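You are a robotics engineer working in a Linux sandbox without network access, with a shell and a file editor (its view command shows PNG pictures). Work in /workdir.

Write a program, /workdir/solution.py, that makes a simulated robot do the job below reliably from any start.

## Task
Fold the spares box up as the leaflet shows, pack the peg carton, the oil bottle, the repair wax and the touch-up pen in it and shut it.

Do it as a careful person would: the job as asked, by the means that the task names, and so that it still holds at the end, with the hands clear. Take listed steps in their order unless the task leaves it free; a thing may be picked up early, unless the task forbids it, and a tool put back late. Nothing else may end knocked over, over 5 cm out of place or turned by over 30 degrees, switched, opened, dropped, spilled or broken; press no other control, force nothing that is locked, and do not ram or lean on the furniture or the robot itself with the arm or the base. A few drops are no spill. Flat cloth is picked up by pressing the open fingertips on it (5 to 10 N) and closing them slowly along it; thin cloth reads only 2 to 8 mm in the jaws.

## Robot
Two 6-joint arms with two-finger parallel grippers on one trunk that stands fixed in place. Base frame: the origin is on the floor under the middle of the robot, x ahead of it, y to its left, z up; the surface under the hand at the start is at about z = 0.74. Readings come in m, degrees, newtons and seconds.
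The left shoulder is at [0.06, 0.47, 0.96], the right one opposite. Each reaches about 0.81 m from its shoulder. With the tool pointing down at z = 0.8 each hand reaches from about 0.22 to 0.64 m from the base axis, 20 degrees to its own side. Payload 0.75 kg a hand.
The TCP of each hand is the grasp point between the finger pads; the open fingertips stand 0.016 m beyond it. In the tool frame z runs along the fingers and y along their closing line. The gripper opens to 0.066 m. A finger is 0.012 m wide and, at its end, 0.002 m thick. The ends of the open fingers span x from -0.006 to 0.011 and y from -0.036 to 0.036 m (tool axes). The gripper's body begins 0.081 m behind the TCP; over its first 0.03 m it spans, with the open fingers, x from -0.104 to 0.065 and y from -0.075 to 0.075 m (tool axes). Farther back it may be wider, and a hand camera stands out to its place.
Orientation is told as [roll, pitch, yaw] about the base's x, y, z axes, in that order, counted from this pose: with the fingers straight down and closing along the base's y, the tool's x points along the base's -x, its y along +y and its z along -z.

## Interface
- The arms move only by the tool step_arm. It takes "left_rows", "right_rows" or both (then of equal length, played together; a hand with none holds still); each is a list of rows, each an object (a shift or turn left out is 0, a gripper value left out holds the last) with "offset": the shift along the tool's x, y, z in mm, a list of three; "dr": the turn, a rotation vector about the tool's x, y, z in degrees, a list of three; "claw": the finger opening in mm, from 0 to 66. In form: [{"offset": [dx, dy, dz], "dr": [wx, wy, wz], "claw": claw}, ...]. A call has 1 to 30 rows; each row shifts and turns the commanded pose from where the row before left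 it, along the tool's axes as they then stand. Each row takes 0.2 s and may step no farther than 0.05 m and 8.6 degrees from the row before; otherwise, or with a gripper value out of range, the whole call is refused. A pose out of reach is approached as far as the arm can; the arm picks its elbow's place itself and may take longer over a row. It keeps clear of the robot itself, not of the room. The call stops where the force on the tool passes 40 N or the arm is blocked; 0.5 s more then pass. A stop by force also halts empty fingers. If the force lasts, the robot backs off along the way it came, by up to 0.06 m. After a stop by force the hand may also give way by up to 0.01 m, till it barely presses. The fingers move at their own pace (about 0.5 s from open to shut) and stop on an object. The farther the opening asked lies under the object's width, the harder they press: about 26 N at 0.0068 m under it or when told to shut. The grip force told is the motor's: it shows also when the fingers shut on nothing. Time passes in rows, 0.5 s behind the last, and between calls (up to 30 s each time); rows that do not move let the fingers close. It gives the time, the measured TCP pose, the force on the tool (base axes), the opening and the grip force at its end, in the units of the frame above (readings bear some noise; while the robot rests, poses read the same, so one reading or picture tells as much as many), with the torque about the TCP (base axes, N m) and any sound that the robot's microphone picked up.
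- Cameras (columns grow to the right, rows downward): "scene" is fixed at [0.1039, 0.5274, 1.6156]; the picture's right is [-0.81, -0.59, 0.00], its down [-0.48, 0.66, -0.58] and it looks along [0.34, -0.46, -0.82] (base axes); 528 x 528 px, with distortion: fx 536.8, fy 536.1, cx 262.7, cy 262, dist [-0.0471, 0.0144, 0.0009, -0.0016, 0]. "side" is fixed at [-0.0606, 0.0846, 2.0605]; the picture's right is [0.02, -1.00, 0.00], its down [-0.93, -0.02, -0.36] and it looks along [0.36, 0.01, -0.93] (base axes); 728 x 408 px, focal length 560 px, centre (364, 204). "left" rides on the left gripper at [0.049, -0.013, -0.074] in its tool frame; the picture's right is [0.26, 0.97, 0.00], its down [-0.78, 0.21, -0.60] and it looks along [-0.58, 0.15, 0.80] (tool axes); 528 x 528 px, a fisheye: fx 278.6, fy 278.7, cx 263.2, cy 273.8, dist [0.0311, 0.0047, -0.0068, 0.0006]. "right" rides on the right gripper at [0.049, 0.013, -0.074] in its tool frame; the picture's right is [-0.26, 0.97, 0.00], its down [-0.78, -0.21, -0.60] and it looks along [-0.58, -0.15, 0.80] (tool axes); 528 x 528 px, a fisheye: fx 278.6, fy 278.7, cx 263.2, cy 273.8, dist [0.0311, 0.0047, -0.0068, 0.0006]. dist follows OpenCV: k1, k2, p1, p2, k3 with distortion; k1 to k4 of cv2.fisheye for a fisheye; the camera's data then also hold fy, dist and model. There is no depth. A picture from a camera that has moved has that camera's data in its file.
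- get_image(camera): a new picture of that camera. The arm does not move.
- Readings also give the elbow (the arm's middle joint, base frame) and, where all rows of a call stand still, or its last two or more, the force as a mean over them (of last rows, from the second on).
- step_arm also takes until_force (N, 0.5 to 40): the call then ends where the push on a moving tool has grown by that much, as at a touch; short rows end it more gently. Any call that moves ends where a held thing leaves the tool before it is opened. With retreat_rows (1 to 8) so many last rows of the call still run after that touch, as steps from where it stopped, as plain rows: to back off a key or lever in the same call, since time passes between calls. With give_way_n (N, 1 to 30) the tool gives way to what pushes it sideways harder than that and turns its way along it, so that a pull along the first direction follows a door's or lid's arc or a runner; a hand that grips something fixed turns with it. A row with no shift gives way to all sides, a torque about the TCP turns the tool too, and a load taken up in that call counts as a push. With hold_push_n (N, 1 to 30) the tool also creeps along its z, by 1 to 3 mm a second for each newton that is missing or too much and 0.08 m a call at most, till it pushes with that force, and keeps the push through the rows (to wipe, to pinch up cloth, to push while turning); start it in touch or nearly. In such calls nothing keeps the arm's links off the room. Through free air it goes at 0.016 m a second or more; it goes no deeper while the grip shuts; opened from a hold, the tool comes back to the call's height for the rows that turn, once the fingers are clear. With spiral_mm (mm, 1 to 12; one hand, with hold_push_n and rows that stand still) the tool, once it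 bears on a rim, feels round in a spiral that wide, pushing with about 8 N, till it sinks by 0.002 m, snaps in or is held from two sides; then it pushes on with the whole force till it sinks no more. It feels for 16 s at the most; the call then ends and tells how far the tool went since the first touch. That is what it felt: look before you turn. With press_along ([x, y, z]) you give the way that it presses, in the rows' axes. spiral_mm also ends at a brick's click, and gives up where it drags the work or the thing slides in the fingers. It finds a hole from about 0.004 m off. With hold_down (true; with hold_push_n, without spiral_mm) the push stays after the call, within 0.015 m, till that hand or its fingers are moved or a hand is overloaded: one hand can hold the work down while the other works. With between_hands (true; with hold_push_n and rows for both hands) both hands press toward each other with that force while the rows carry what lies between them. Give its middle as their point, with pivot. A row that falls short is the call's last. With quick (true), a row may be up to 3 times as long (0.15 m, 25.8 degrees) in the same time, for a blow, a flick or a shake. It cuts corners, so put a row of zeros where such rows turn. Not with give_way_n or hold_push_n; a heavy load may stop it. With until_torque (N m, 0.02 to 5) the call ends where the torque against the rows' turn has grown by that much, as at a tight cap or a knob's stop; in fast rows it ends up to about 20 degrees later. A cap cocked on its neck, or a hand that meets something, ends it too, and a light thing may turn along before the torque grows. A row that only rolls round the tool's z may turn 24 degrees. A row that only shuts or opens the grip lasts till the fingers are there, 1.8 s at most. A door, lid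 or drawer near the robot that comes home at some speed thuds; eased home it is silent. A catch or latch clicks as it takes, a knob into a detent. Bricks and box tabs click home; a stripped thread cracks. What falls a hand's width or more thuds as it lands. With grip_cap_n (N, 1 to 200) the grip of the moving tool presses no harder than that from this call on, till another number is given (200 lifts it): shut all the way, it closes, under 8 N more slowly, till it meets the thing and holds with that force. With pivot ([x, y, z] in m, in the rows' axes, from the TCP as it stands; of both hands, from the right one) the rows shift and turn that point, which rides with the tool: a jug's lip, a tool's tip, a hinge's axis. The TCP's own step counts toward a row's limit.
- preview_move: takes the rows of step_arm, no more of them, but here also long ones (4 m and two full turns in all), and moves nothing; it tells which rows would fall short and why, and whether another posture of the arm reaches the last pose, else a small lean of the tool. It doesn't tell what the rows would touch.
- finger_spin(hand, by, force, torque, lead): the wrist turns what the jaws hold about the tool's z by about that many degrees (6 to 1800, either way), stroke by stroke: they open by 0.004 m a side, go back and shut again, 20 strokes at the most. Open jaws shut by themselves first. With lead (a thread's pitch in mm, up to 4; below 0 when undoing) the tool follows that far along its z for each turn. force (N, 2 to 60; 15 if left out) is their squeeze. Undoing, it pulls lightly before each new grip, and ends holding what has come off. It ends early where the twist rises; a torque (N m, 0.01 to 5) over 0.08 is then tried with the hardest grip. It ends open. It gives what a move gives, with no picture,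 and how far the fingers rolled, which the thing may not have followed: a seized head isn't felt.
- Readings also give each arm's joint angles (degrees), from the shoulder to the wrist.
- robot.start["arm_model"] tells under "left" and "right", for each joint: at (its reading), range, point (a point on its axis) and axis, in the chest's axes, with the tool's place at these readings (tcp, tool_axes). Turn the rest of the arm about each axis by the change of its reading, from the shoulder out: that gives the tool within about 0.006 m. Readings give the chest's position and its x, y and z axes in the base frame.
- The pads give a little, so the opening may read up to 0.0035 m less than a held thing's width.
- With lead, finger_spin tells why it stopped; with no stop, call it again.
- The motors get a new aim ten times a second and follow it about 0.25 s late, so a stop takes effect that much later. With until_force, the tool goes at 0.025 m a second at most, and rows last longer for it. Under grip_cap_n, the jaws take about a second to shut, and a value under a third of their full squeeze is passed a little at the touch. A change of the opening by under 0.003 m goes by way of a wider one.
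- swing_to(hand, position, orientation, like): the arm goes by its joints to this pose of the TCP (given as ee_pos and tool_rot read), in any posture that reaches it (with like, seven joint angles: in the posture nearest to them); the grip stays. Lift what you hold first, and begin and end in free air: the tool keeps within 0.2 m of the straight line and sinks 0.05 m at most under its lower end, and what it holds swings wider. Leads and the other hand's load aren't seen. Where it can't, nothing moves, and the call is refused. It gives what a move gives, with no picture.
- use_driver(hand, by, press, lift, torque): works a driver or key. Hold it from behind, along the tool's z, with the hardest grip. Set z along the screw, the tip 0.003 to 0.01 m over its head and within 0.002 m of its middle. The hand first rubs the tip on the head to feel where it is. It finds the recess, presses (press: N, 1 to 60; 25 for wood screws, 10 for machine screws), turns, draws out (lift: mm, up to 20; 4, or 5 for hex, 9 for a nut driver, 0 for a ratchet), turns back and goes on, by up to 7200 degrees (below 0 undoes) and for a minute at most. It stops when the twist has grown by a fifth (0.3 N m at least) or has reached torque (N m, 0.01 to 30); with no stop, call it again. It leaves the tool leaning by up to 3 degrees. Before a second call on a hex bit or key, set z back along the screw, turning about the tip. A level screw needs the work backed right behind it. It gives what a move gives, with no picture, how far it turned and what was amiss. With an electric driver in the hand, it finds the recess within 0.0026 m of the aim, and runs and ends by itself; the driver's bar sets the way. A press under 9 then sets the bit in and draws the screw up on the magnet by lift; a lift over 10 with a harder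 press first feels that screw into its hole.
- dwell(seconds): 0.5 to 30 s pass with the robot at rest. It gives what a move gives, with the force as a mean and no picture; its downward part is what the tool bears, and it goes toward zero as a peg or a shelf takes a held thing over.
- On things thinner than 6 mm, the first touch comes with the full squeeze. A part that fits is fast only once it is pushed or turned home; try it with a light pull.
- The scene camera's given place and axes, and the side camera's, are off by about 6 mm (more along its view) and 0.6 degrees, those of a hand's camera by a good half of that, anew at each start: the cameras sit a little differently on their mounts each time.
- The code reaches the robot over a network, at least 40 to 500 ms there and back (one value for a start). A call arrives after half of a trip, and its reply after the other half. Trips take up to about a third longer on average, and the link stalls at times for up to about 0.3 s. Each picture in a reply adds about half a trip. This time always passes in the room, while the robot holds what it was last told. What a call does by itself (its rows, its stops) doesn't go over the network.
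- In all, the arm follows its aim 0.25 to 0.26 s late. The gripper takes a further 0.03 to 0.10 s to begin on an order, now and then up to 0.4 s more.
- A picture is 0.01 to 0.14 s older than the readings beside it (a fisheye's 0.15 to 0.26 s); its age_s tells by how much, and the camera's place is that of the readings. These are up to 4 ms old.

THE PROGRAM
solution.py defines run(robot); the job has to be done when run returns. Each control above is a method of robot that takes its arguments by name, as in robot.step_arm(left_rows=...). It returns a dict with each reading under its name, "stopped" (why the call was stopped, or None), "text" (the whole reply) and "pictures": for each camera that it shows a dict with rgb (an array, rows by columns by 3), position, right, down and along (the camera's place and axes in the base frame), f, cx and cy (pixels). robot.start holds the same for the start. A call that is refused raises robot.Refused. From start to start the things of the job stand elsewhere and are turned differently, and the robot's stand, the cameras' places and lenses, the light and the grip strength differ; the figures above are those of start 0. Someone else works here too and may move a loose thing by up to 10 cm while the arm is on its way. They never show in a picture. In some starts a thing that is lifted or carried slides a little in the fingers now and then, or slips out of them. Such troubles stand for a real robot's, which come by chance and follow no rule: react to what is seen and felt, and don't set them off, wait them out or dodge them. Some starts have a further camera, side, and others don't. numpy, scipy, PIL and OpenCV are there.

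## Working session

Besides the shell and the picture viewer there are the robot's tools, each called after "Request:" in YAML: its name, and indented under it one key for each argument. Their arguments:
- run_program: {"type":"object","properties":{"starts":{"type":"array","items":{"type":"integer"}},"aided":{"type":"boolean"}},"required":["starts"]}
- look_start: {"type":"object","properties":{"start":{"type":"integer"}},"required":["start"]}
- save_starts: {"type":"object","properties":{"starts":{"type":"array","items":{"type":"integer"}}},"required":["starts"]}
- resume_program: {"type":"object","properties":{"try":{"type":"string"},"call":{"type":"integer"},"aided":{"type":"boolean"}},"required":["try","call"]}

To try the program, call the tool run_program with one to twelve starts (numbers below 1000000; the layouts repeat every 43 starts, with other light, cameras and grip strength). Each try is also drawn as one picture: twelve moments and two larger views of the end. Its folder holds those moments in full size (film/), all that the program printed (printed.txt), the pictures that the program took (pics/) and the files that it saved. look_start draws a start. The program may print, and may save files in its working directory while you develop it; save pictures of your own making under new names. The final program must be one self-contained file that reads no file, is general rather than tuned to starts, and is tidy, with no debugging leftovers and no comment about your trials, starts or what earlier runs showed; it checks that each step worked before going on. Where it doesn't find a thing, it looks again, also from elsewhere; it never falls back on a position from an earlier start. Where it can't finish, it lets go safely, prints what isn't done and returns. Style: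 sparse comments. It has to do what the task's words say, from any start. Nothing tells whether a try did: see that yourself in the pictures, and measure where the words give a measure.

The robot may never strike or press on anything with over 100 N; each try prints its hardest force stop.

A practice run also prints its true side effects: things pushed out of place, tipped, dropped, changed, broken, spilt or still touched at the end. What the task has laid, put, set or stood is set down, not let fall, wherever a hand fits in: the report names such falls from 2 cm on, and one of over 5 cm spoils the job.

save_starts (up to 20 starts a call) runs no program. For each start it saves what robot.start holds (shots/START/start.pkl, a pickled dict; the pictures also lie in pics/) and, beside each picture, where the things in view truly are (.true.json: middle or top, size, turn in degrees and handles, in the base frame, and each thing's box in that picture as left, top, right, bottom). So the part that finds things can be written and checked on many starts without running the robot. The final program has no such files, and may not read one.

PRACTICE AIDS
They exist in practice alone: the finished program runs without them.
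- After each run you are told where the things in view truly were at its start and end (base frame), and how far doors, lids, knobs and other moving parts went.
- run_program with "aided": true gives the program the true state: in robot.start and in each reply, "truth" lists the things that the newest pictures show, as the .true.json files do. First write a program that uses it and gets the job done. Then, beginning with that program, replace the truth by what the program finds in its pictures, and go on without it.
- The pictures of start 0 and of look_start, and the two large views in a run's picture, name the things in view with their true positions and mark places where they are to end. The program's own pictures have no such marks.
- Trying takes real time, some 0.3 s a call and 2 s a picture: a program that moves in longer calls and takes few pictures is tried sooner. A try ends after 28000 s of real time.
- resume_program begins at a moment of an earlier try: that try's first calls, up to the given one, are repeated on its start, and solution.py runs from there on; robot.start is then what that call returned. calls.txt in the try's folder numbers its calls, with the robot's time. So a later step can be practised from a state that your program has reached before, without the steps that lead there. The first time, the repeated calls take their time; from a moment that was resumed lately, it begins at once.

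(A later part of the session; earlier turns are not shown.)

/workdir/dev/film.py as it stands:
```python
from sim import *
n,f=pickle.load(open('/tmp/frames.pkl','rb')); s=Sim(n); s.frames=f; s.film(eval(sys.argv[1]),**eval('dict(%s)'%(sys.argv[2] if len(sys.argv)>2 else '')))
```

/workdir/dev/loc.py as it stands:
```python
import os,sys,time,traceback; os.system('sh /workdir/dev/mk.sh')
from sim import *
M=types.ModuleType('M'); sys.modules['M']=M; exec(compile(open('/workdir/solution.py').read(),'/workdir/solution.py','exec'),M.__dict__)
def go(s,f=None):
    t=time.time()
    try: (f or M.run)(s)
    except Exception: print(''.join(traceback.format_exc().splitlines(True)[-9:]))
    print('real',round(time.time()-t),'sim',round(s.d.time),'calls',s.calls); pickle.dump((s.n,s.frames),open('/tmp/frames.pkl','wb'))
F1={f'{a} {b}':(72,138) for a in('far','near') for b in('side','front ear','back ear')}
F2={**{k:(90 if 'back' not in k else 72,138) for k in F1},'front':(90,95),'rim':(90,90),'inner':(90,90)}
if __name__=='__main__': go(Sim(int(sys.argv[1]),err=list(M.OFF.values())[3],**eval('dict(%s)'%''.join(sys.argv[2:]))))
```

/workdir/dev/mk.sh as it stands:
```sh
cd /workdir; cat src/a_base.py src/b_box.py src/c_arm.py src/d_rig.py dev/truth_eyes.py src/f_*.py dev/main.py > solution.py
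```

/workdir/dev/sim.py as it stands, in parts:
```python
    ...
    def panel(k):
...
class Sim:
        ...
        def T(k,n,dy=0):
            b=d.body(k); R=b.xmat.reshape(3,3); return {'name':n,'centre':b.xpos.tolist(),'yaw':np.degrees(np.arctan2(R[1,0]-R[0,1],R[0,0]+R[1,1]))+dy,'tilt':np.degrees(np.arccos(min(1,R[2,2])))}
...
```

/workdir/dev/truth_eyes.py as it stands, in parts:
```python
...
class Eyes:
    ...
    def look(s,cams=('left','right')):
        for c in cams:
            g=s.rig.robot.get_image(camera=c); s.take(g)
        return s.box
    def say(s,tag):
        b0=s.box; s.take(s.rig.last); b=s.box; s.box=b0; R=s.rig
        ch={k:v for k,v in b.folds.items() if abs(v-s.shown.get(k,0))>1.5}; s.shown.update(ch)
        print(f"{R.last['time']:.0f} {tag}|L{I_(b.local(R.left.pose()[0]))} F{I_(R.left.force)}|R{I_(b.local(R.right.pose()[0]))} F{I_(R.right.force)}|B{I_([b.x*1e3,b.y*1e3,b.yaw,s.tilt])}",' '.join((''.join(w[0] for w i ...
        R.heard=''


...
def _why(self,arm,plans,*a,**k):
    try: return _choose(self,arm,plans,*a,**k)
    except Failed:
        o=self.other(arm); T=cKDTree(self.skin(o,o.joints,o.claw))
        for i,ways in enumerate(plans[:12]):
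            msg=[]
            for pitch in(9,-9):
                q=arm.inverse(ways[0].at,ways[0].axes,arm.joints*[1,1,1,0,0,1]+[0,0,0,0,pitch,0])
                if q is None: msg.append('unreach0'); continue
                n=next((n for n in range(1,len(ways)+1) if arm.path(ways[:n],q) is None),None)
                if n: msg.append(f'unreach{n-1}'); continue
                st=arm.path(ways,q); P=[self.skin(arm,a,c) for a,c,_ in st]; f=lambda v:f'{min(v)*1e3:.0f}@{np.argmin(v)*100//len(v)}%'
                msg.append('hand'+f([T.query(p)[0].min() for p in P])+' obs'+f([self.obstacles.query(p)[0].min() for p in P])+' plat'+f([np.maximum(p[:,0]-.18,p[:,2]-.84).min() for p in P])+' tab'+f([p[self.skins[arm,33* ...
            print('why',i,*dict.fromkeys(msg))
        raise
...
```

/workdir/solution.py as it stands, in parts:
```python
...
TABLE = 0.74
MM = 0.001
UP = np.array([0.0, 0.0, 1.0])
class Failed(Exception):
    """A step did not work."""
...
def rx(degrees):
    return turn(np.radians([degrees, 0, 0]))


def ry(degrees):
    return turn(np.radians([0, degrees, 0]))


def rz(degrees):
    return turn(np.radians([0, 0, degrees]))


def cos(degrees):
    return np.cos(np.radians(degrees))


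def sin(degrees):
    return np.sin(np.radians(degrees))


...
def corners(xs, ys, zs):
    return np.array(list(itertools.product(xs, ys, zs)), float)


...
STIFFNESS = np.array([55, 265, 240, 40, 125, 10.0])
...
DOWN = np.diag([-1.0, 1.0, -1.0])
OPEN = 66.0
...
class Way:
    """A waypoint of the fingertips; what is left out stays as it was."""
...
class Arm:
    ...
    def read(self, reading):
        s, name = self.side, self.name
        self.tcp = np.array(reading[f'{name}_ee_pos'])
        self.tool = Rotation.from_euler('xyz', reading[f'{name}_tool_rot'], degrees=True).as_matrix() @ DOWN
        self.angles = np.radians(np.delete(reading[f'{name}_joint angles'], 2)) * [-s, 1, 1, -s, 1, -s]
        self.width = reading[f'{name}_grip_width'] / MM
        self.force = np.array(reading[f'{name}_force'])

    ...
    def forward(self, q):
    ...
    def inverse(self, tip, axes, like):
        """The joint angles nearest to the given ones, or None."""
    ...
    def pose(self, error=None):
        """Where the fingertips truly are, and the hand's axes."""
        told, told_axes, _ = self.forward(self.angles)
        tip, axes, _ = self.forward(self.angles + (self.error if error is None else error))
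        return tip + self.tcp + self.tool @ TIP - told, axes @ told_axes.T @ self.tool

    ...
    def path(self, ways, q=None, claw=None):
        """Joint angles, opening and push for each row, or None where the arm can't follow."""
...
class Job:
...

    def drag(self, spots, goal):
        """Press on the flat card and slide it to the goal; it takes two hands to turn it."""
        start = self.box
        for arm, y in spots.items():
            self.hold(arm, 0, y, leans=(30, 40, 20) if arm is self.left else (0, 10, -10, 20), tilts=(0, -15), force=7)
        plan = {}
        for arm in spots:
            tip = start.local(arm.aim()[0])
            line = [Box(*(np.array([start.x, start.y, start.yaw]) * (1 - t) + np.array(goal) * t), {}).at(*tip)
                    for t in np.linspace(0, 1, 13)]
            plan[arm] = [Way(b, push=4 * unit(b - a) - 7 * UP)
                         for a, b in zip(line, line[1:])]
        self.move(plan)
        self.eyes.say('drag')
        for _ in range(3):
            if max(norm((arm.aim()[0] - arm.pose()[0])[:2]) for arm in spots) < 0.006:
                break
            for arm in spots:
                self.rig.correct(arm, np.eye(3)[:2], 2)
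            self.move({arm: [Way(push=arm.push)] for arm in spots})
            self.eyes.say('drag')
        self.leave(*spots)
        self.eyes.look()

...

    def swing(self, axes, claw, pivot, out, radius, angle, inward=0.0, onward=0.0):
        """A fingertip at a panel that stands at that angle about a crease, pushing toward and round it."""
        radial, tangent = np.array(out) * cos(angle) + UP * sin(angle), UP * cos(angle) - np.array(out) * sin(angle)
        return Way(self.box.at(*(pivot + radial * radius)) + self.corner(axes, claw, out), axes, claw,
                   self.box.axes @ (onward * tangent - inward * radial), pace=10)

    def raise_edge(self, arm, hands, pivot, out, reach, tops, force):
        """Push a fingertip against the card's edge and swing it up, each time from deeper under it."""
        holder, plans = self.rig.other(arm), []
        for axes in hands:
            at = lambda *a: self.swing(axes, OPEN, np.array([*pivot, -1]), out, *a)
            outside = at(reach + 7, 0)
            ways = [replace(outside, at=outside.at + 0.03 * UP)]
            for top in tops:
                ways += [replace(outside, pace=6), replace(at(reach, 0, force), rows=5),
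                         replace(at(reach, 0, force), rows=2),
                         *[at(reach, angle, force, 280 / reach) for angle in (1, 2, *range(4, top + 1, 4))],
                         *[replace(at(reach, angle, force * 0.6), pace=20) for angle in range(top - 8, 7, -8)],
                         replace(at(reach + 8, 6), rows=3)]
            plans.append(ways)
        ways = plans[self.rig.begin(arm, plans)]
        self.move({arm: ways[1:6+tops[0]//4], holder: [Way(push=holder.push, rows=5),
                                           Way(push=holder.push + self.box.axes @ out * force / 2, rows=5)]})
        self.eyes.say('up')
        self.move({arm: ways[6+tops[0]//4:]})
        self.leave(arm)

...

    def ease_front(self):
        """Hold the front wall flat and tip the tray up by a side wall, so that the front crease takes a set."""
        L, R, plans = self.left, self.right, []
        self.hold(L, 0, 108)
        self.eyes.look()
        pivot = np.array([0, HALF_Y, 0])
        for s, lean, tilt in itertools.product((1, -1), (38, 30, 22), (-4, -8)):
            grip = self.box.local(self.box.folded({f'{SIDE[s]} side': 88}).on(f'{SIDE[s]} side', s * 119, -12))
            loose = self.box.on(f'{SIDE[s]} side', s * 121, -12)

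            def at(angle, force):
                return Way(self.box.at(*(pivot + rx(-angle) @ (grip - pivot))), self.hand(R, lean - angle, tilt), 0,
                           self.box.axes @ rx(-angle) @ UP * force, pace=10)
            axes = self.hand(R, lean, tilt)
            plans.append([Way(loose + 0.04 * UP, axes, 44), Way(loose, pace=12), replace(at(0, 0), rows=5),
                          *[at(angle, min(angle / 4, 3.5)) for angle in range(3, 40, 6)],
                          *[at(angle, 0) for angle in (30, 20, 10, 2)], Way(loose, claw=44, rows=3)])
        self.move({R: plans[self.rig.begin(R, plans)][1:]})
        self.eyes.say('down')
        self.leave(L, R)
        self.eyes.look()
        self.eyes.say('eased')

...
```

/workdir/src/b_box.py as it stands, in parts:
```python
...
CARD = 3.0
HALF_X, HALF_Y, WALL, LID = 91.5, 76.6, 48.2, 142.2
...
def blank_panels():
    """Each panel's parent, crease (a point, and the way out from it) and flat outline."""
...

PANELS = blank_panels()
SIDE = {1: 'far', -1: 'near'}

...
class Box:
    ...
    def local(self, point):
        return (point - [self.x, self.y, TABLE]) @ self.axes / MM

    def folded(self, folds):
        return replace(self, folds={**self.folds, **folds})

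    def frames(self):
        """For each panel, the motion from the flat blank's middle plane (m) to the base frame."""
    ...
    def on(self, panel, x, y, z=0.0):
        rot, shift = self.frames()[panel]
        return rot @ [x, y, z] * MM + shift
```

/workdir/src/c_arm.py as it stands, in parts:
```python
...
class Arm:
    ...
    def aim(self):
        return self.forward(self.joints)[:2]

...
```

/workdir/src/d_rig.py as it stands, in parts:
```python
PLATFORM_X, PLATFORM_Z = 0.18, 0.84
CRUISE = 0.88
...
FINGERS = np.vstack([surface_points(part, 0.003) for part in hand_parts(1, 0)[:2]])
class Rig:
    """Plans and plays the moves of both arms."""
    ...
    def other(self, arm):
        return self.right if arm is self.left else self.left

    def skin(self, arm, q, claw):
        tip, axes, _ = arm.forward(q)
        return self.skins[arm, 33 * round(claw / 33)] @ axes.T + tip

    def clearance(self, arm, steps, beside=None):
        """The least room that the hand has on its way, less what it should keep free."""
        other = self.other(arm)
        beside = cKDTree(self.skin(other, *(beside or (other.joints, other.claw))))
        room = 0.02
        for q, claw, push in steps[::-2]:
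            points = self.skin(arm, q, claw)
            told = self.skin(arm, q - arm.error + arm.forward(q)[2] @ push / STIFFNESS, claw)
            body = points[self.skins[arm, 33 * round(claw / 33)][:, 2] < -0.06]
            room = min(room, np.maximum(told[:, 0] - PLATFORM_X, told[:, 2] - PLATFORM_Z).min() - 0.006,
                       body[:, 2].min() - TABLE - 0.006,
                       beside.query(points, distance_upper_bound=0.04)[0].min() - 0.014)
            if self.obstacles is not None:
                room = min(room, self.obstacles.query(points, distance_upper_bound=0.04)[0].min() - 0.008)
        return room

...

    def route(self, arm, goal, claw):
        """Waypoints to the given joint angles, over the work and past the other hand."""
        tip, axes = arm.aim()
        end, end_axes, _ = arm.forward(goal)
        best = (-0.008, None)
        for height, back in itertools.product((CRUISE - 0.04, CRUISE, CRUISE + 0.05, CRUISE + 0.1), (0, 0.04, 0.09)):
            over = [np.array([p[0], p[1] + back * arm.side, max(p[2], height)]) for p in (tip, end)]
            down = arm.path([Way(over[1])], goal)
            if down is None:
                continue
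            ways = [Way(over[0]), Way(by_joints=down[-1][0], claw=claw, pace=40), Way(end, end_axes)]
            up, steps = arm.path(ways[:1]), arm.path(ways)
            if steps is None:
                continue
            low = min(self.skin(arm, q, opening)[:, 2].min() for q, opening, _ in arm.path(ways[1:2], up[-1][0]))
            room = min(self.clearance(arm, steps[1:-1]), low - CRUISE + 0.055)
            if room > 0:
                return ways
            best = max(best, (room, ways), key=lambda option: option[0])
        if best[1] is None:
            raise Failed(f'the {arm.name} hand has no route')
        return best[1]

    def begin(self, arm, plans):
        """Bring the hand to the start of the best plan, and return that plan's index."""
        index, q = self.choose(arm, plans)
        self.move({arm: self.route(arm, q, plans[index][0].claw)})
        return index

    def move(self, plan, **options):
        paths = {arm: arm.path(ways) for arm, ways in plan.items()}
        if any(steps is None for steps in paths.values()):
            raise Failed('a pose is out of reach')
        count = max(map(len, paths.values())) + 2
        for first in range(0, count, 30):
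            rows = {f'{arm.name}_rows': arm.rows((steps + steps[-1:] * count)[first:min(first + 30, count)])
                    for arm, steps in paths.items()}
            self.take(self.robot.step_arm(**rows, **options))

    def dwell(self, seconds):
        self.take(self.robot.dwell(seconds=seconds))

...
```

```bash
cd /workdir; python3 - <<'E'
s=open('src/d_rig.py').read()
a=s.index('    def clearance'); b=s.index('    def route')
new='''    def clearance(self, arm, steps, *others):
        """The least room that the hand has on its way, less what it should keep free."""
        room = 0.02
        for q, claw, push in steps[::-2]:
            points = self.skin(arm, q, claw)
            told = self.skin(arm, q - arm.error + arm.forward(q)[2] @ push / STIFFNESS, claw)
            body = points[self.skins[arm, 33 * round(claw / 33)][:, 2] < -0.06]
            room = min(room, np.maximum(told[:, 0] - PLATFORM_X, told[:, 2] - PLATFORM_Z).min() - 0.006,
                       body[:, 2].min() - TABLE - 0.006,
                       *[tree.query(points, distance_upper_bound=0.04)[0].min() - margin
                         for tree, margin in ((self.obstacles, 0.008), *others)])
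        return room

    def swept(self, arm, steps=None):
        """What the other hand has to keep clear of."""
        steps = steps or [(arm.joints, arm.claw, arm.push)]
        return cKDTree(np.vstack([self.skin(arm, q, claw) for q, claw, _ in steps[::-2]])), 0.014

    def options(self, arm, plans, *others):
        """For each plan and wrist posture that the arm can follow: its room, its index and its steps."""
        for index, ways in enumerate(plans):
            starts = [arm.inverse(ways[0].at, ways[0].axes, arm.joints * [1, 1, 1, 0, 0, 1] + [0, 0, 0, 0, pitch, 0])
                      for pitch in (9, -9)]
            for q in {q[4]: q for q in starts if q is not None}.values():
                steps = arm.path(ways, q)
                if steps is not None:
                    bend = min(abs(np.degrees(step[0][4])) for step in steps)
                    room = min(self.clearance(arm, steps, *others), (bend - 12) * MM)
                    if room > -0.006:
                        yield room, index, steps

    def choose(self, arm, plans, *others):
        """The first plan with good room, else the roomiest."""
        seen = []
        for option in self.options(arm, plans, *others):
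            if option[0] > 0.005:
                return option
            seen.append(option)
        if not seen:
            raise Failed(f'the {arm.name} hand has no free way')
        return max(seen, key=lambda option: option[0])

'''
s=s[:a]+new+s[b:]
s=s.replace("self.clearance(arm, steps[1:-1])","self.clearance(arm, steps[1:-1], beside)").replace("        best = (-0.008, None)\n","        best, beside = (-0.008, None), self.swept(self.other(arm))\n")
a=s.index('    def begin'); b=s.index('    def move')
s=s[:a]+'''    def begin(self, arm, plans, *others):
        """Bring the hand to the start of the best plan, and return the rest of that plan."""
        _, index, steps = self.choose(arm, plans, self.swept(self.other(arm)), *others)
        self.move({arm: self.route(arm, *steps[0][:2])})
        return plans[index][1:]

'''+s[b:]
open('src/d_rig.py','w').write(s)
s=open('src/b_box.py').read()
s=s.rstrip('\n')+'''

    def raised(self, *but):
        """What a hand has to keep clear of: the raised card, but for panels with these words in their names."""
        points = np.vstack([GRIDS[name] @ rot.T + shift for name, (rot, shift) in self.frames().items()
                            if name and not any(word in name for word in but)])
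        return cKDTree(points[points[:, 2] > TABLE + 0.012]), 0.004


'''
s=s.replace('''PANELS = blank_panels()
''','''def inside(outline, points, margin=0.0):
    sides = ConvexHull(outline).equations
    return np.all(points[:, :2] @ sides[:, :2].T + sides[:, 2] <= margin, axis=1)


def grid(outline):
    ticks = [np.linspace(a, b, int((b - a) / 4) + 2) for a, b in zip(np.min(outline, 0), np.max(outline, 0))]
    points = corners(*ticks, [0])
    return points[inside(outline, points, 1)] * MM


PANELS = blank_panels()
GRIDS = {name: grid(panel[3]) for name, panel in PANELS.items()}
''')
open('src/b_box.py','w').write(s)
s=open('dev/truth_eyes.py').read()
s=s.replace("msg.append('hand'+f([T.query(p)[0].min() for p in P])","msg.append(' '.join('oth'+f([min(1,t.query(p)[0].min()) for p in P]) for t,_ in a)").replace("for a,c,_ in st]","for a_,c,_ in st]").replace("self.skin(arm,a,c)","self.skin(arm,a_,c)").replace("plans[:12]","plans[:6]")
open('dev/truth_eyes.py','w').write(s)
E
cat > src/f_steps.py <<'E'
class Job:
    def __init__(self, robot):
        self.rig = Rig(robot)
        self.left, self.right = self.rig.arms
        self.eyes = Eyes(self.rig)
        self.move = self.rig.move

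    @property
    def box(self):
        return self.eyes.box

    def hand(self, arm, lean, tilt=0, spin=0):
        """Axes of a hand that leans to its own side, tilts to the far side and closes along the box's x."""
        return self.box.axes @ ry(tilt) @ rx(-arm.side * lean) @ rz(spin - arm.side * 90) @ DOWN

    def corner(self, axes, claw=0, toward=(0, 0, 0)):
        """From the lowest corner of the fingertip that lies that way to the middle between the tips."""
        return (axes[:, 0] * np.clip(axes[2, 0] * 20, -1, 1) * 5.5
                - axes[:, 1] * np.sign(axes[:, 1] @ self.box.axes @ toward) * claw / 2) * MM

    def touch(self, axes, box, panel, x, y, force=0.0, claw=0, finger=0):
        """A finger (or both, shut) at the outside of a panel, its tip over the given point of it."""
        rot = box.frames()[panel][0]
        points = FINGERS[FINGERS[:, 1] * finger >= 0] @ axes.T @ rot / MM + [x, y, 0]
        tip = box.on(panel, x, y, -CARD / 2 - points[inside(PANELS[panel][3], points, 1), 2].max())
        return Way(tip - axes[:, 1] * finger * claw / 2 * MM, axes, claw, rot[:, 2] * force)

    def holds(self, arm, spots, force=15, leans=(36, 43, 28, 50), spins=(0,)):
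        plans = []
        for (x, y), spin, lean, tilt in itertools.product(spots, spins, leans, (0, -10, -20, 10, -30)):
            axes = self.hand(arm, lean, tilt, spin)
            spot = self.box.at(x, y, CARD) + self.corner(axes)
            plans.append([Way(spot + 0.03 * UP, axes, 0), Way(spot, pace=8), Way(push=-force * UP, rows=2)])
        return plans

    def press(self, arm, plans, *others):
        self.move({arm: self.rig.begin(arm, plans, self.box.raised(), *others)})
        self.eyes.look()

    def work(self, arm, plans, holds):
        """Hold the card down with the other hand, where it leaves room, and bring this one to its work."""
        rig, holder = self.rig, self.rig.other(arm)
        if not holder.push.any() or all(room < 0 for room, _, _ in rig.options(arm, plans(), rig.swept(holder))):
            best = (-1, None)
            for own, _, steps in itertools.islice(rig.options(arm, plans()), 6):
                swept = rig.swept(arm, steps)
                for room, _, _ in rig.options(holder, holds, swept, self.box.raised()):
                    best = max(best, (min(own, room), swept), key=lambda option: option[0])
                    if room > min(own, 0.005):
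                        break
                if best[0] > 0.005:
                    break
            if best[1] is None:
                raise Failed('the hands have no room side by side')
            self.leave(*rig.arms)
            self.press(holder, holds, best[1])
        return rig.begin(arm, list(plans()))

    def leave(self, *arms):
        """Ease off, then draw the hands up and to their own sides."""
        plan = {}
        for arm in arms:
            tip = arm.pose()[0]
            arm.trim = np.zeros(6)
            above = np.array([tip[0], tip[1], max(tip[2] + 0.02, TABLE + 0.075)])
            aside = arm.side * max(arm.side * (tip[1] - self.box.y), 0.11) + self.box.y
            plan[arm] = [Way(tip, rows=2), Way(tip + 0.02 * UP, pace=10), Way(above),
                         Way(np.array([np.clip(tip[0], 0.28, 0.44), aside, max(above[2], CRUISE - 0.03)]))]
        self.move(plan)

    def swing(self, axes, claw, pivot, out, radius, angle, inward=0.0, onward=0.0):
        """A fingertip at a panel that stands at that angle about a crease, pushing toward and round it."""
        radial, tangent = np.array(out) * cos(angle) + UP * sin(angle), UP * cos(angle) - np.array(out) * sin(angle)
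        return Way(self.box.at(*(pivot + radial * radius)) + self.corner(axes, claw, out), axes, claw,
                   self.box.axes @ (onward * tangent - inward * radial), pace=10)

    def fold_side(self, s):
        R, L = self.right, self.left

        def plans():
            rest = self.box.folds[f'{SIDE[s]} side']
            first = max(rest - 18, 0)
            for scoop, lean in itertools.product((14, 8, 4, 0, -5) if rest > 18 else (14, 8, 4), (28, 20, 36, 12, 44)):
                at = lambda *a: self.swing(self.hand(R, lean, s * scoop), OPEN, np.array([s * HALF_X, -8, 0]), (s, 0, 0), *a)
                outside = at(WALL * cos(rest) + 9, first)
                yield [replace(outside, at=outside.at + 0.035 * UP), replace(outside, pace=6),
                       replace(at(44, first, 3), rows=3),
                       *[at(np.interp(angle, (0, 45), (43, 35)), angle, np.interp(angle, (20, 60), (3, 0)),
                            np.interp(angle, (0, 30, 120, 140), (2, 5, 7, 9)))
                         for angle in np.linspace(first + 7, 141, 19)],
                       replace(at(38, 100), rows=3), at(40, 70), at(45, 50), Way(at(45, 50).at + 0.05 * UP)]
        ways = self.work(R, plans, self.holds(L, [(0, 30), (-20, 45)]))
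        self.move({R: ways[:-4]})
        self.rig.dwell(15)
        self.eyes.say('over')
        self.move({R: ways[-4:]})
        self.eyes.look()
        self.eyes.say('side')

    def fold_ear(self, s, end):
        """Start low and far out on the ear, so that it gives way before its side wall does."""
        arm = self.left if s < 0 < end else self.right
        side, name = f'{SIDE[s]} side', f"{SIDE[s]} {'front' if end > 0 else 'back'} ear"
        pulls = end != arm.side

        def plans():
            first = self.box.folds.get(name, 0) - 16
            for scoop, lean in itertools.product((8, 3), (0, 8, 16, 24, 32) if pulls else (25, 18, 32, 10, 40)):
                def at(angle, force=0.0):
                    box = self.box.folded({name: angle, side: np.interp(angle, (0, 30), (self.box.folds[side], 90))})
                    axes = self.hand(arm, lean, s * (scoop + pulls * np.interp(angle, (20, 110), (0, 10))))
                    return self.touch(axes, box, name, s * np.interp(angle, (40, 100), (106, 112)),
                                      end * np.interp(angle, (30, 90), (116, 110)), force,
                                      30 if angle < 55 else 0, s * arm.side)
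                outside = at(first)
                yield [replace(outside, at=outside.at + 0.05 * UP), replace(outside, pace=12),
                       *[at(angle, np.interp(angle, (-20, 10, 130), (0, 2, 4)))
                         for angle in np.linspace(first + 8, 138, 17)],
                       replace(at(100), rows=2), at(75), at(58), Way(at(58).at + 0.06 * UP)]
        spots = [(-40, 0), (-40, 25), (-25, -20)] if pulls else [(0, -30 * end), (-20, -45 * end)]
        ways = self.work(arm, plans, self.holds(self.rig.other(arm), spots, 18, spins=(0, 90, -90)))
        self.move({arm: ways[:-4]})
        self.rig.dwell(4)
        self.eyes.say('over')
        self.move({arm: ways[-4:]})
        self.eyes.look()
        self.eyes.say('ear')

    def true_up(self, s):
        """Pinch a side wall upright."""
        R, plans = self.right, []
        self.leave(*self.rig.arms)
        spot = self.box.on(f'{SIDE[s]} side', s * 116, -10)
        for lean in (15, 25, 5, 35):
            axes = self.hand(R, lean, -4 * s)
            plans.append([Way(spot + 0.045 * UP, axes, 40), Way(spot, pace=12), Way(claw=0, rows=7), Way(claw=40, rows=3),
                          Way(spot + 0.06 * UP)])
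        self.move({R: self.rig.begin(R, plans)})
        self.eyes.look()
        self.eyes.say('true')

    def ease_front(self):
        """Hold the front wall flat and tip the tray up by a side wall, so that the front crease takes a set."""
        L, R, pivot = self.left, self.right, np.array([0, HALF_Y, 0])

        def plans():
            grip, loose = np.array([HALF_X + 1, -12, 29]), self.box.on('far side', 119, -12)
            for lean, tilt in itertools.product((38, 30, 22), (-4, -8)):
                def at(angle, force):
                    return Way(self.box.at(*(pivot + rx(-angle) @ (grip - pivot))), self.hand(R, lean - angle, tilt), 0,
                               self.box.axes @ rx(-angle) @ UP * force, pace=10)
                yield [Way(loose + 0.04 * UP, self.hand(R, lean, tilt), 44), Way(loose, pace=12), replace(at(0, 0), rows=5),
                       *[at(angle, min(angle / 4, 3.5)) for angle in range(3, 40, 6)], replace(at(42, 3.5), rows=10),
                       *[at(angle, 0) for angle in (30, 20, 10, 2)], Way(loose, claw=44, rows=3)]
        self.move({R: self.work(R, plans, self.holds(L, [(0, 108)]))})
        self.leave(L, R)
        self.eyes.look()
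        self.eyes.say('eased')

    def roll_front(self):
        """Raise the front wall, roll its top over with one finger and squeeze the tabs home."""
        L, R = self.left, self.right

        def plans():
            edge = self.box.local(self.box.on('inner', 0, 176, -1.5))
            # y and z of the inner fingertip, opening, lean, push along y and z
            stages = [(edge[1] + 14, edge[2] + 25, 0, 30, 0, 0), (edge[1] + 12, max(edge[2] - 16, 4), 0, 30, 0, 0),
                      (edge[1] - 6, max(edge[2] - 12, 7), 0, 30, -2, 0), (158, 32, 0, 30, -2, 1), (135, 60, 0, 28, -3, 1.5),
                      (105, 78, 20, 22, -3, 1), (80, 84, 46, 14, -3.5, 0), (62, 82, 46, 10, -4.5, -2.5),
                      (50, 74, 46, 8, -4, -5), (43, 62, 46, 6, -2, -8), (42, 50, 46, 4, -1, -11), (45, 38, 44, 3, 0, -12),
                      (50, 29, 29, 2, 0, -11), (57, 22, 21, 2, -1, -9), (64, 18, 14, 2, -1, -6), (70, 17, 6, 2, -1, -4)]
            for tilt, spin in itertools.product((-20, -28, -12, -34), (-90, 90)):
                ways = []
                for y, z, claw, lean, *push in stages:
                    axes = self.hand(L, lean, tilt, spin)
                    ways.append(Way(self.box.at(-8, y, z) + self.corner(axes, claw, (0, -1, 0)), axes, claw,
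                                    self.box.axes @ [0, *push], rows=3, pace=10))
                yield ways
        ways = self.work(L, plans, self.holds(R, [(0, -25), (15, -30)], spins=(-90, 90, 0)))
        for a, b in ((0, 6), (6, 8), (8, 10), (10, 11), (11, 12), (12, 13), (13, 14), (14, 15)):
            self.move({L: ways[a:b]})
            self.eyes.say(f'roll {L.width:.1f}')
        self.move({L: [Way(claw=0, rows=3)]})
        self.eyes.say(f'squeeze {L.width:.1f}')
        self.move({L: [Way(claw=30, rows=2)]})
        self.leave(L, R)


E
python3 - <<'E'
old=open('/workdir/runs/029_start16/solution.py').read()
a=old.index('    def drag(self'); b=old.index('    def swing(self'); c=old.index('    def raise_edge'); d=old.index('    def ease_front')
open('/workdir/dev/old_first_steps.py','w').write(old[a:b]+old[c:d])
E
cat > dev/main.py <<'E'
def run(robot):
    j=Job(robot); j.eyes.look(); L,R=j.left,j.right
    for s,e in((-1,-1),(1,-1),(1,1),(-1,1)): j.fold_ear(s,e)
    j.true_up(-1)
    j.ease_front()
    if j.box.folds['front']<3: return
    j.roll_front(); j.eyes.look(); j.eyes.say('end')
E
python3 dev/loc.py 16 "box=(.396,-.105,-6),folds={'near side':(86,155),'far side':(85,155)}" | cut -c1-150 | grep -v roll
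```

```text
27 over|L-4,19,6 F-2,10,23|R-49,-112,17 F-4,-15,6|B418,-83,-16,0 fs83 ns92 nbe50  
29 ear|L-9,20,6 F1,3,19|R-71,-130,71 F3,3,-12|B418,-92,-12,0 rim2 ns78 nbe18  
42 over|L-10,16,6 F0,6,20|R52,-107,21 F-3,-10,2|B432,-80,-3,0 fs86 fbe52 ns80 nbe20  
44 ear|L-12,17,6 F-1,5,21|R58,-105,74 F1,0,-4|B417,-91,-10,0 fs75 fbe29  
   SIM call 14 left_rail/near front ear:1
70 over|L-30,30,7 F-3,-2,18|R82,116,22 F8,4,-4|B374,-116,-29,0 rim0 ffe18 fbe26 ns75 nfe-6 nbe22  
   SIM call 15 left_rail/near front ear:0
73 ear|L-30,28,16 F-5,7,27|R89,118,49 F2,-1,-12|B404,-101,-14,9 back2 fs73 ffe4 nfe-3 nw2  
why 0 oth14@75% obs258@41% plat-18@17% tab55@17% bend28@17%
why 1 oth13@73% obs263@40% plat-19@16% tab60@16% bend38@16%
why 2 oth20@73% obs253@40% plat-23@16% tab49@16% bend19@16%
why 3 unreach16
why 4 oth26@73% obs246@40% plat-32@16% tab40@16% bend14@16%
why 5 oth9@75% obs248@41% plat-13@17% tab57@17% bend32@17%
  File "/workdir/solution.py", line 406, in begin
    _, index, steps = self.choose(arm, plans, self.swept(self.other(arm)), *others)
                      ~~~~~~~~~~~^^^^^^^^^^^^^^^^^^^^^^^^^^^^^^^^^^^^^^^^^^^^^^^^^^
  File "/workdir/solution.py", line 488, in _why
    try: return _choose(self,arm,plans,*a,**k)
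                ~~~~~~~^^^^^^^^^^^^^^^^^^^^^^^
  File "/workdir/solution.py", line 378, in choose
    raise Failed(f'the {arm.name} hand has no free way')
M.Failed: the left hand has no free way

real 14 sim 83 calls 18
```

```bash
cd /workdir; sed -i 's/30 if angle < 55 else 0, s \* arm.side/30, s * arm.side/' src/f_steps.py; python3 dev/loc.py 16 "box=(.396,-.105,-6),folds={'near side':(86,155),'far side':(85,155)}" | cut -c1-150 | grep -v roll
```

```text
29 over|L-1,25,6 F-1,1,19|R-46,-57,22 F0,-6,2|B396,-105,-6,0 fs83 ns80 nbe125  
31 ear|L-1,25,6 F-1,1,19|R-45,-99,78 F1,2,-4|B396,-105,-6,0 nbe72  
49 over|L-1,25,6 F-1,1,19|R52,-69,26 F-2,-6,2|B397,-104,-6,0 fs70 fbe112 ns82 nbe70  
51 ear|L-1,25,6 F-1,1,19|R45,-100,79 F1,1,-2|B397,-104,-6,0 fs81 fbe64  
   SIM call 15 left_rail/near front ear:1
77 over|L-34,28,7 F-1,-3,17|R48,101,33 F6,6,0|B371,-123,-20,0 fs92 ffe62 fbe61 ns76 nfe-3 nbe68  
   SIM call 16 left_rail/near front ear:0
80 ear|L-34,28,7 F-2,-3,17|R43,150,79 F0,1,-1|B371,-123,-20,0 fs90 ffe34  
   SIM call 17 left platform left_rail/near front ear:1
105 over|L-38,65,22 F2,6,2|R0,-26,6 F-1,-1,19|B371,-123,-20,0 fs85 ffe31 fbe60 ns85 nfe121  
107 ear|L-45,100,79 F1,-1,-2|R0,-26,6 F-1,-1,19|B371,-123,-20,0 ns83 nfe70  
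118 true|L-45,101,110 F0,0,0|R-91,-12,84 F1,2,-3|B369,-123,-21,0 ns90 nfe68  
141 eased|L-2,116,109 F1,-1,-1|R104,-79,109 F3,2,-3|B371,-123,-20,0 rim8 fs89 ns85 nfe66  
real 21 sim 142 calls 32
```

```bash
cd /workdir; python3 - <<'E'
s=open('src/f_steps.py').read()
s=s.replace("""                    return self.touch(axes, box, name, s * np.interp(angle, (40, 100), (106, 112)),
                                      end * np.interp(angle, (30, 90), (116, 110)), force,
                                      30, s * arm.side)""","""                    x = np.interp(angle, *(((10, 45), (108, 124)) if pulls else ((40, 100), (106, 112))))
                    y = np.interp(angle, (30, 110), (120, 114) if pulls else (117, 111))
                    return self.touch(axes, box, name, s * x, end * y, force, 30, s * arm.side)""")
s=s.replace("axes = self.hand(arm, lean, s * (scoop + pulls * np.interp(angle, (20, 110), (0, 10))))","axes = self.hand(arm, lean, s * scoop)")
open('src/f_steps.py','w').write(s)
E
for y in -.105 -.16; do python3 dev/loc.py 16 "box=(.405,$y,-2),folds={'near side':(86,155),'far side':(85,155)}" | cut -c1-150 | grep -v 'roll\|ear|' | tail -n +3; done
```

```text
         ~~~~~~~~~~~~^^^
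  File "/workdir/solution.py", line 695, in run
    for s,e in((-1,-1),(1,-1),(1,1),(-1,1)): j.fold_ear(s,e)
                                             ~~~~~~~~~~^^^^^
  File "/workdir/solution.py", line 625, in fold_ear
    ways = self.work(arm, plans, self.holds(self.rig.other(arm), spots, 18, spins=(0, 90, -90)))
  File "/workdir/solution.py", line 558, in work
    raise Failed('the hands have no room side by side')
M.Failed: the hands have no room side by side

real 6 sim 47 calls 9
71 over|L-35,26,7 F0,0,18|R37,65,45 F0,6,3|B405,-160,-2,0 fs92 ffe121 fbe60 ns80 nbe70  
98 over|L-43,57,23 F1,6,2|R0,-26,6 F-1,-1,19|B406,-160,-2,0 fs85 ffe66 fbe59 nfe133  
111 true|L-44,110,110 F0,0,0|R-92,-11,84 F1,1,-4|B402,-163,-4,0 ns90 nfe75  
134 eased|L0,110,109 F0,0,-1|R42,-108,110 F3,2,-3|B404,-163,-3,0 front11 fs88 ffe69 ns82 nbe69  
         ~~~~~~~~~~~~^^^
  File "/workdir/solution.py", line 699, in run
    ~~~~~~~~~~~~^^
    ways = self.work(L, plans, self.holds(R, [(0, -25), (15, -30)], spins=(-90, 90, 0)))
  File "/workdir/solution.py", line 558, in work
    raise Failed('the hands have no room side by side')
M.Failed: the hands have no room side by side

real 13 sim 135 calls 31
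```

```bash
cd /workdir
python3 - <<'E'
s=open('src/f_steps.py').read()
a=s.index('    def true_up'); b=s.index('    def ease_front')
s=s[:a]+'''    def shift(self, s, x, y, yaw):
        """Take the tray by a side wall, which also sets that wall upright, and slide it to the given place."""
        R, plans, goal = self.right, [], Box(x, y, yaw, {})
        self.leave(*self.rig.arms)
        spot, end = self.box.on(f'{SIDE[s]} side', s * 116, -10), goal.at(s * HALF_X, -10, 26)
        for lean in (15, 25, 5, 35):
            axes = self.hand(R, lean, -4 * s)
            plans.append([Way(spot + 0.045 * UP, axes, 40), Way(spot, pace=12), Way(claw=0, rows=5),
                          Way(end, rz(yaw - self.box.yaw) @ axes, rows=3, pace=12), Way(rows=2), Way(claw=40, rows=3),
                          Way(end + 0.06 * UP)])
        self.move({R: self.rig.begin(R, plans)})
        self.eyes.look()
        self.eyes.say('shift')

'''+s[b:]
s=s.rstrip('\n')+'''

    def raise_back(self):
        """Tip the tray up by its front wall while the table keeps the back wall flat."""
        R, plans = self.right, []
        self.leave(*self.rig.arms)
        pivot, grip = np.array([0, -HALF_Y, 2]), np.array([0, HALF_Y - 3.3, 16])
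        for tilt, spin in itertools.product((0, -10, -20), (-90, 90)):
            def at(angle, force=0.0):
                return Way(self.box.at(*(pivot + rx(angle) @ (grip - pivot))),
                           self.box.axes @ rx(angle) @ self.box.axes.T @ self.hand(R, 0, tilt, spin), 0, -force * UP, pace=15)
            down = replace(at(0), claw=40, pace=12)
            above = replace(down, at=down.at + 0.055 * UP)
            plans.append([above, down, replace(at(0), rows=5), *[at(angle, 1 + angle / 25) for angle in range(6, 97, 6)],
                          replace(at(96, 5), rows=40), *[at(angle) for angle in range(90, -1, -6)],
                          replace(down, rows=3), above])
        ways = self.rig.begin(R, plans)
        self.move({R: ways[:19]})
        self.eyes.say('tipped')
        self.move({R: ways[19:]})
        self.eyes.look()
        self.eyes.say('back')

    def front_holds(self):
        L, plans = self.left, []
        for x, tilt, spin in itertools.product((0, -30), (-20, -28, -10), (90, -90)):
            spot = self.box.at(x, HALF_Y - 3.3, 24)
            plans.append([Way(spot + 0.045 * UP, self.hand(L, 0, tilt, spin), 40), Way(spot, pace=12), Way(claw=0, rows=5),
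                          Way(push=-12 * UP, rows=2)])
        return plans

    def gripping(self, box, panel, x, y, slant, flip, claw=0, back=0.0):
        """Fingertips on both faces of a panel, coming from the lid's free end at a slant toward the far side."""
        rot = box.frames()[panel][0]
        along = rot @ [-sin(slant), cos(slant), 0]
        across = rot[:, 2] * flip
        return Way(box.on(panel, x, y) - back * along, np.stack([np.cross(across, along), across, along], 1), claw, pace=15)

    def fold_wing(self, s):
        R, name = self.right, f'{SIDE[s]} wing'

        def plans():
            rest = self.box.folds.get(name, 0)
            for slant in (31, 24, 17):
                def at(angle, *more):
                    return self.gripping(self.box.folded({name: angle}), name, s * 110, -235, s * slant, s, *more)
                yield [at(rest, 44, 0.04), at(rest, 44), replace(at(rest), rows=5),
                       *[at(angle) for angle in np.linspace(rest, 150, 20)],
                       at(130), at(110), at(88), replace(at(88, 24), rows=3), at(88, 24, 0.04)]
        ways = self.work(R, plans, self.front_holds())
        self.move({R: ways[:-5]})
        self.rig.dwell(15)
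        self.eyes.say(f'over {R.width:.1f}')
        self.move({R: ways[-5:]})
        self.eyes.look()
        self.eyes.say('wing')

    def bend_flap(self):
        R = self.right

        def plans():
            rest, back = self.box.folds.get('flap', 0), self.box.folds['back']
            for top, slant, flip in itertools.product((105, 95, 85), (0, -15, -30), (1, -1)):
                def at(angle, *more):
                    box = self.box.folded({'flap': angle, 'back': back - np.interp(angle, (55, top), (0, 15))})
                    return self.gripping(box, 'flap', 0, -278, slant, flip, *more)
                yield [at(rest, 44, 0.05), at(rest, 44), replace(at(rest), rows=5),
                       *[at(angle) for angle in np.linspace(rest, top, 14)],
                       at(80), at(55), replace(at(55, 24), rows=3), at(55, 24, 0.045)]
        ways = self.work(R, plans, self.front_holds())
        self.move({R: ways[:-4]})
        self.rig.dwell(5)
        self.eyes.say(f'over {R.width:.1f}')
        self.move({R: ways[-4:]})
        self.eyes.look()
        self.eyes.say('flap')

    def crease_flap(self):
        """Push the flap down with one finger, then pinch it toward the lid against the other."""
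        R = self.right

        def plans():
            rot = self.box.frames()['lid'][0]
            # how far the pushing fingertip is beyond the crease and before the lid, opening, push
            stages = [(55, 20, 40, 0), (24, 22, 40, 0), (14, 26, 40, 6), (2, 28, 40, 9), (-10, 28, 40, 10),
                      (-18, 25, 28, 9), (-24, 19, 22, 6), (-27, 15, 17, 4), (-28, 12, 13, 3), (-28, 12, 13, 3),
                      (-12, 35, 50, 0), (30, 35, 50, 0)]
            for slant, flip in itertools.product((0, -15), (1, -1)):
                axes = self.gripping(self.box, 'lid', 0, 0, slant, flip).axes
                yield [Way(self.box.on('lid', 0, -267 - beyond, before - claw / 2), axes, claw, rot[:, 1] * force, 3, 10)
                       for beyond, before, claw, force in stages]
        ways = self.work(R, plans, self.front_holds())
        for part in (ways[:3], ways[3:5], ways[5:-2]):
            self.move({R: part})
            self.eyes.say(f'pinch {R.width:.1f}')
        self.rig.dwell(10)
        self.move({R: ways[-2:]})
        self.eyes.look()
        self.eyes.say('flap')

    def shut(self):
        L, R = self.left, self.right

        def plans():
            back, lid = self.box.folds['back'], self.box.folds.get('lid', 0)
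            for lean, tilt in itertools.product((55, 45), (0, -12)):
                def at(back, lid, force):
                    axes = self.hand(R, np.interp(back + lid, (70, 160), (lean + 10, lean - 20)), tilt)
                    return self.touch(axes, self.box.folded({'back': back, 'lid': lid}), 'lid', 0, -235, force)
                yield [at(back - 12, lid, 0), at(back, lid, 0.5),
                       *[at(a, b, 2) for a, b in zip(np.linspace(back, 90, 7)[1:], np.linspace(lid, 36, 7)[1:])],
                       *[at(90, angle, 3) for angle in range(42, 91, 6)], replace(at(90, 90, 10), rows=4)]
        holds = []
        for lean, tilt in itertools.product((48, 40), (0, -15)):
            axes = self.hand(L, lean, tilt)
            spot = self.box.at(0, HALF_Y - 7, WALL + 1) + self.corner(axes)
            holds.append([Way(spot + 0.03 * UP, axes, 0), Way(spot, pace=8), Way(push=-10 * UP, rows=2)])
        ways = self.work(R, plans, holds)
        self.move({R: ways[:7]})
        self.eyes.say('up')
        self.move({R: ways[7:10]})
        self.eyes.say('half')
        self.move({L: [Way(L.pose()[0], rows=2), Way(L.pose()[0] + self.box.axes @ [0, 0.01, 0.012], pace=8),
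                       Way(L.pose()[0] + self.box.axes @ [0, 0.05, 0.04])]})
        for way in ways[10:]:
            self.move({R: [way]})
            self.eyes.say('down')
        self.rig.dwell(30)
        self.leave(R)
        self.eyes.look()
        self.eyes.say('shut')


'''
open('src/f_steps.py','w').write(s)
s=open('src/d_rig.py').read()
a=s.index('    def route'); b=s.index('    def begin')
s=s[:a]+'''    def route(self, arm, goal, claw):
        """Waypoints to the given joint angles, over the work and past the other hand."""
        tip, axes = arm.aim()
        end, end_axes, _ = arm.forward(goal)
        best, others = (-0.008, None), (self.swept(self.other(arm)), (self.box.raised()[0], 0.012))
        for height, back in itertools.product(CRUISE + np.array([-0.04, 0, 0.05, 0.1, 0.14]), (0, 0.04, 0.09)):
            over = [np.array([p[0], p[1] + back * arm.side, max(p[2], height)]) for p in (tip, end)]
            down = arm.path([Way(over[1])], goal)
            if down is None:
                continue
            ways = [Way(over[0]), Way(by_joints=down[-1][0], claw=claw, pace=40), Way(end, end_axes)]
            up, steps = arm.path(ways[:1]), arm.path(ways)
            if steps is None:
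                continue
            low = min(self.skin(arm, q, opening)[:, 2].min() for q, opening, _ in arm.path(ways[1:2], up[-1][0]))
            room = min(self.clearance(arm, steps[1:-1], *others), low - CRUISE + 0.055)
            if room > 0:
                return ways
            best = max(best, (room, ways), key=lambda option: option[0])
        if best[1] is None:
            raise Failed(f'the {arm.name} hand has no route')
        return best[1]

'''+s[b:]
open('src/d_rig.py','w').write(s)
s=open('dev/truth_eyes.py').read()
s=s.replace("        return s.box\n","        s.rig.box=s.box\n        return s.box\n")
open('dev/truth_eyes.py','w').write(s)
E
cat > dev/main.py <<'E'
def run(robot):
    j=Job(robot); j.eyes.look(); L,R=j.left,j.right
    j.raise_back(); j.fold_wing(1); j.fold_wing(-1); j.bend_flap(); j.crease_flap(); j.shut()
E
sed -i "s/(90 if 'back' not in k else 72,138)/(89 if 'back' not in k else 76,148)/" dev/loc.py
python3 dev/loc.py 16 "box=(.39,-.09,0),folds=F2" | cut -c1-170
```

```text
26 tipped|L-20,515,318 F0,0,0|R0,-18,152 F0,0,7|B391,-178,1,92 front90 rim90 inner91 back90 lid4 fs89 ffe90 fbe90 ns89 nfe90 nbe90  
36 back|L-23,427,318 F0,0,0|R0,73,71 F0,0,0|B390,-90,0,0 back45 fbe86 nbe86  
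   SIM call 13 right_d405/leaflet:5
   SIM call 14 right_d405/leaflet:31
90 over -0.3|L-4,74,11 F0,-1,4|R70,-183,123 F0,0,0|B388,-86,0,0 back40  
94 wing|L-4,74,10 F0,-1,4|R91,-193,166 F0,0,-1|B388,-85,0,0   
127 over 4.0|L-5,74,6 F0,1,2|R-69,-191,117 F0,0,0|B390,-80,-1,1 lid0 flap-7 nw138  
131 wing|L-5,74,5 F0,0,1|R-89,-200,160 F1,1,-2|B389,-81,0,0 lid4 flap-2 nw79  
153 over 2.0|L-5,74,5 F0,-1,1|R0,-237,103 F-2,-1,9|B388,-83,1,0 back28 lid5 flap96 fbe84 nbe84 nw75  
157 flap|L-5,74,5 F0,-1,1|R1,-206,186 F0,0,-1|B387,-83,0,0 back39 flap54  
164 pinch 40.2|L-5,74,5 F0,0,1|R-1,-208,141 F-1,-6,8|B387,-83,0,0 lid8 flap87 fbe86 nbe86  
167 pinch 28.3|L-5,74,5 F0,0,1|R0,-195,131 F-3,-9,12|B388,-82,0,0 back33 lid16 flap120  
170 pinch 16.2|L-5,74,5 F-1,2,2|R1,-203,119 F-2,-8,8|B390,-80,1,0 back31 lid14 flap141  
183 flap|L-4,74,5 F-1,2,2|R-2,-234,160 F0,0,-1|B390,-79,0,0 back38 lid7 flap81 nw74  
why 0 oth2@72% obs220@77% plat-11@0% tab89@0% bend50@77% oth2@72% obs220@77% plat-11@0% tab89@0% bend50@86%
why 1 oth3@90% obs220@77% plat-17@0% tab83@0% bend65@90% oth3@90% obs220@86% plat-17@0% tab83@0% bend65@90%
why 2 oth2@72% obs219@95% plat-1@0% tab99@95% bend51@90% oth2@72% obs219@86% plat-1@0% tab99@77% bend51@95%
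why 3 oth1@63% obs219@77% plat-2@0% tab95@77% bend68@95% oth1@63% obs219@77% plat-2@0% tab95@77% bend68@77%
  File "/workdir/solution.py", line 406, in begin
    _, index, steps = self.choose(arm, plans, self.swept(self.other(arm)), *others)
                      ~~~~~~~~~~~^^^^^^^^^^^^^^^^^^^^^^^^^^^^^^^^^^^^^^^^^^^^^^^^^^
  File "/workdir/solution.py", line 489, in _why
    try: return _choose(self,arm,plans,*a,**k)
                ~~~~~~~^^^^^^^^^^^^^^^^^^^^^^^
  File "/workdir/solution.py", line 378, in choose
    raise Failed(f'the {arm.name} hand has no free way')
M.Failed: the right hand has no free way

real 17 sim 199 calls 34
```

```bash
cd /workdir/dev; python3 film.py "[55,60,66,72,112,150]" "size=250,span=.55,at=(0,-.1,.15),views=((-25,35),(0,0))"; grep -n "msg.append" truth_eyes.py | tail -1
```

```text
59:                msg.append(' '.join('oth'+f([min(1,t.query(p)[0].min()) for p in P]) for t,_ in a)+' obs'+f([self.obstacles.query(p)[0].min() for p in P])+' plat'+f([np.maximum(p[:,0]-.18,p[:,2]-.84).min() for p in P])+' tab'+f([p[self.skins[arm,33*round(x[1]/33)][:,2]<-.06,2].min()-TABLE for p,x in zip(P,st)])+' bend'+f([abs(np.degrees(x[0][4]))/1e3 for x in st]))
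```

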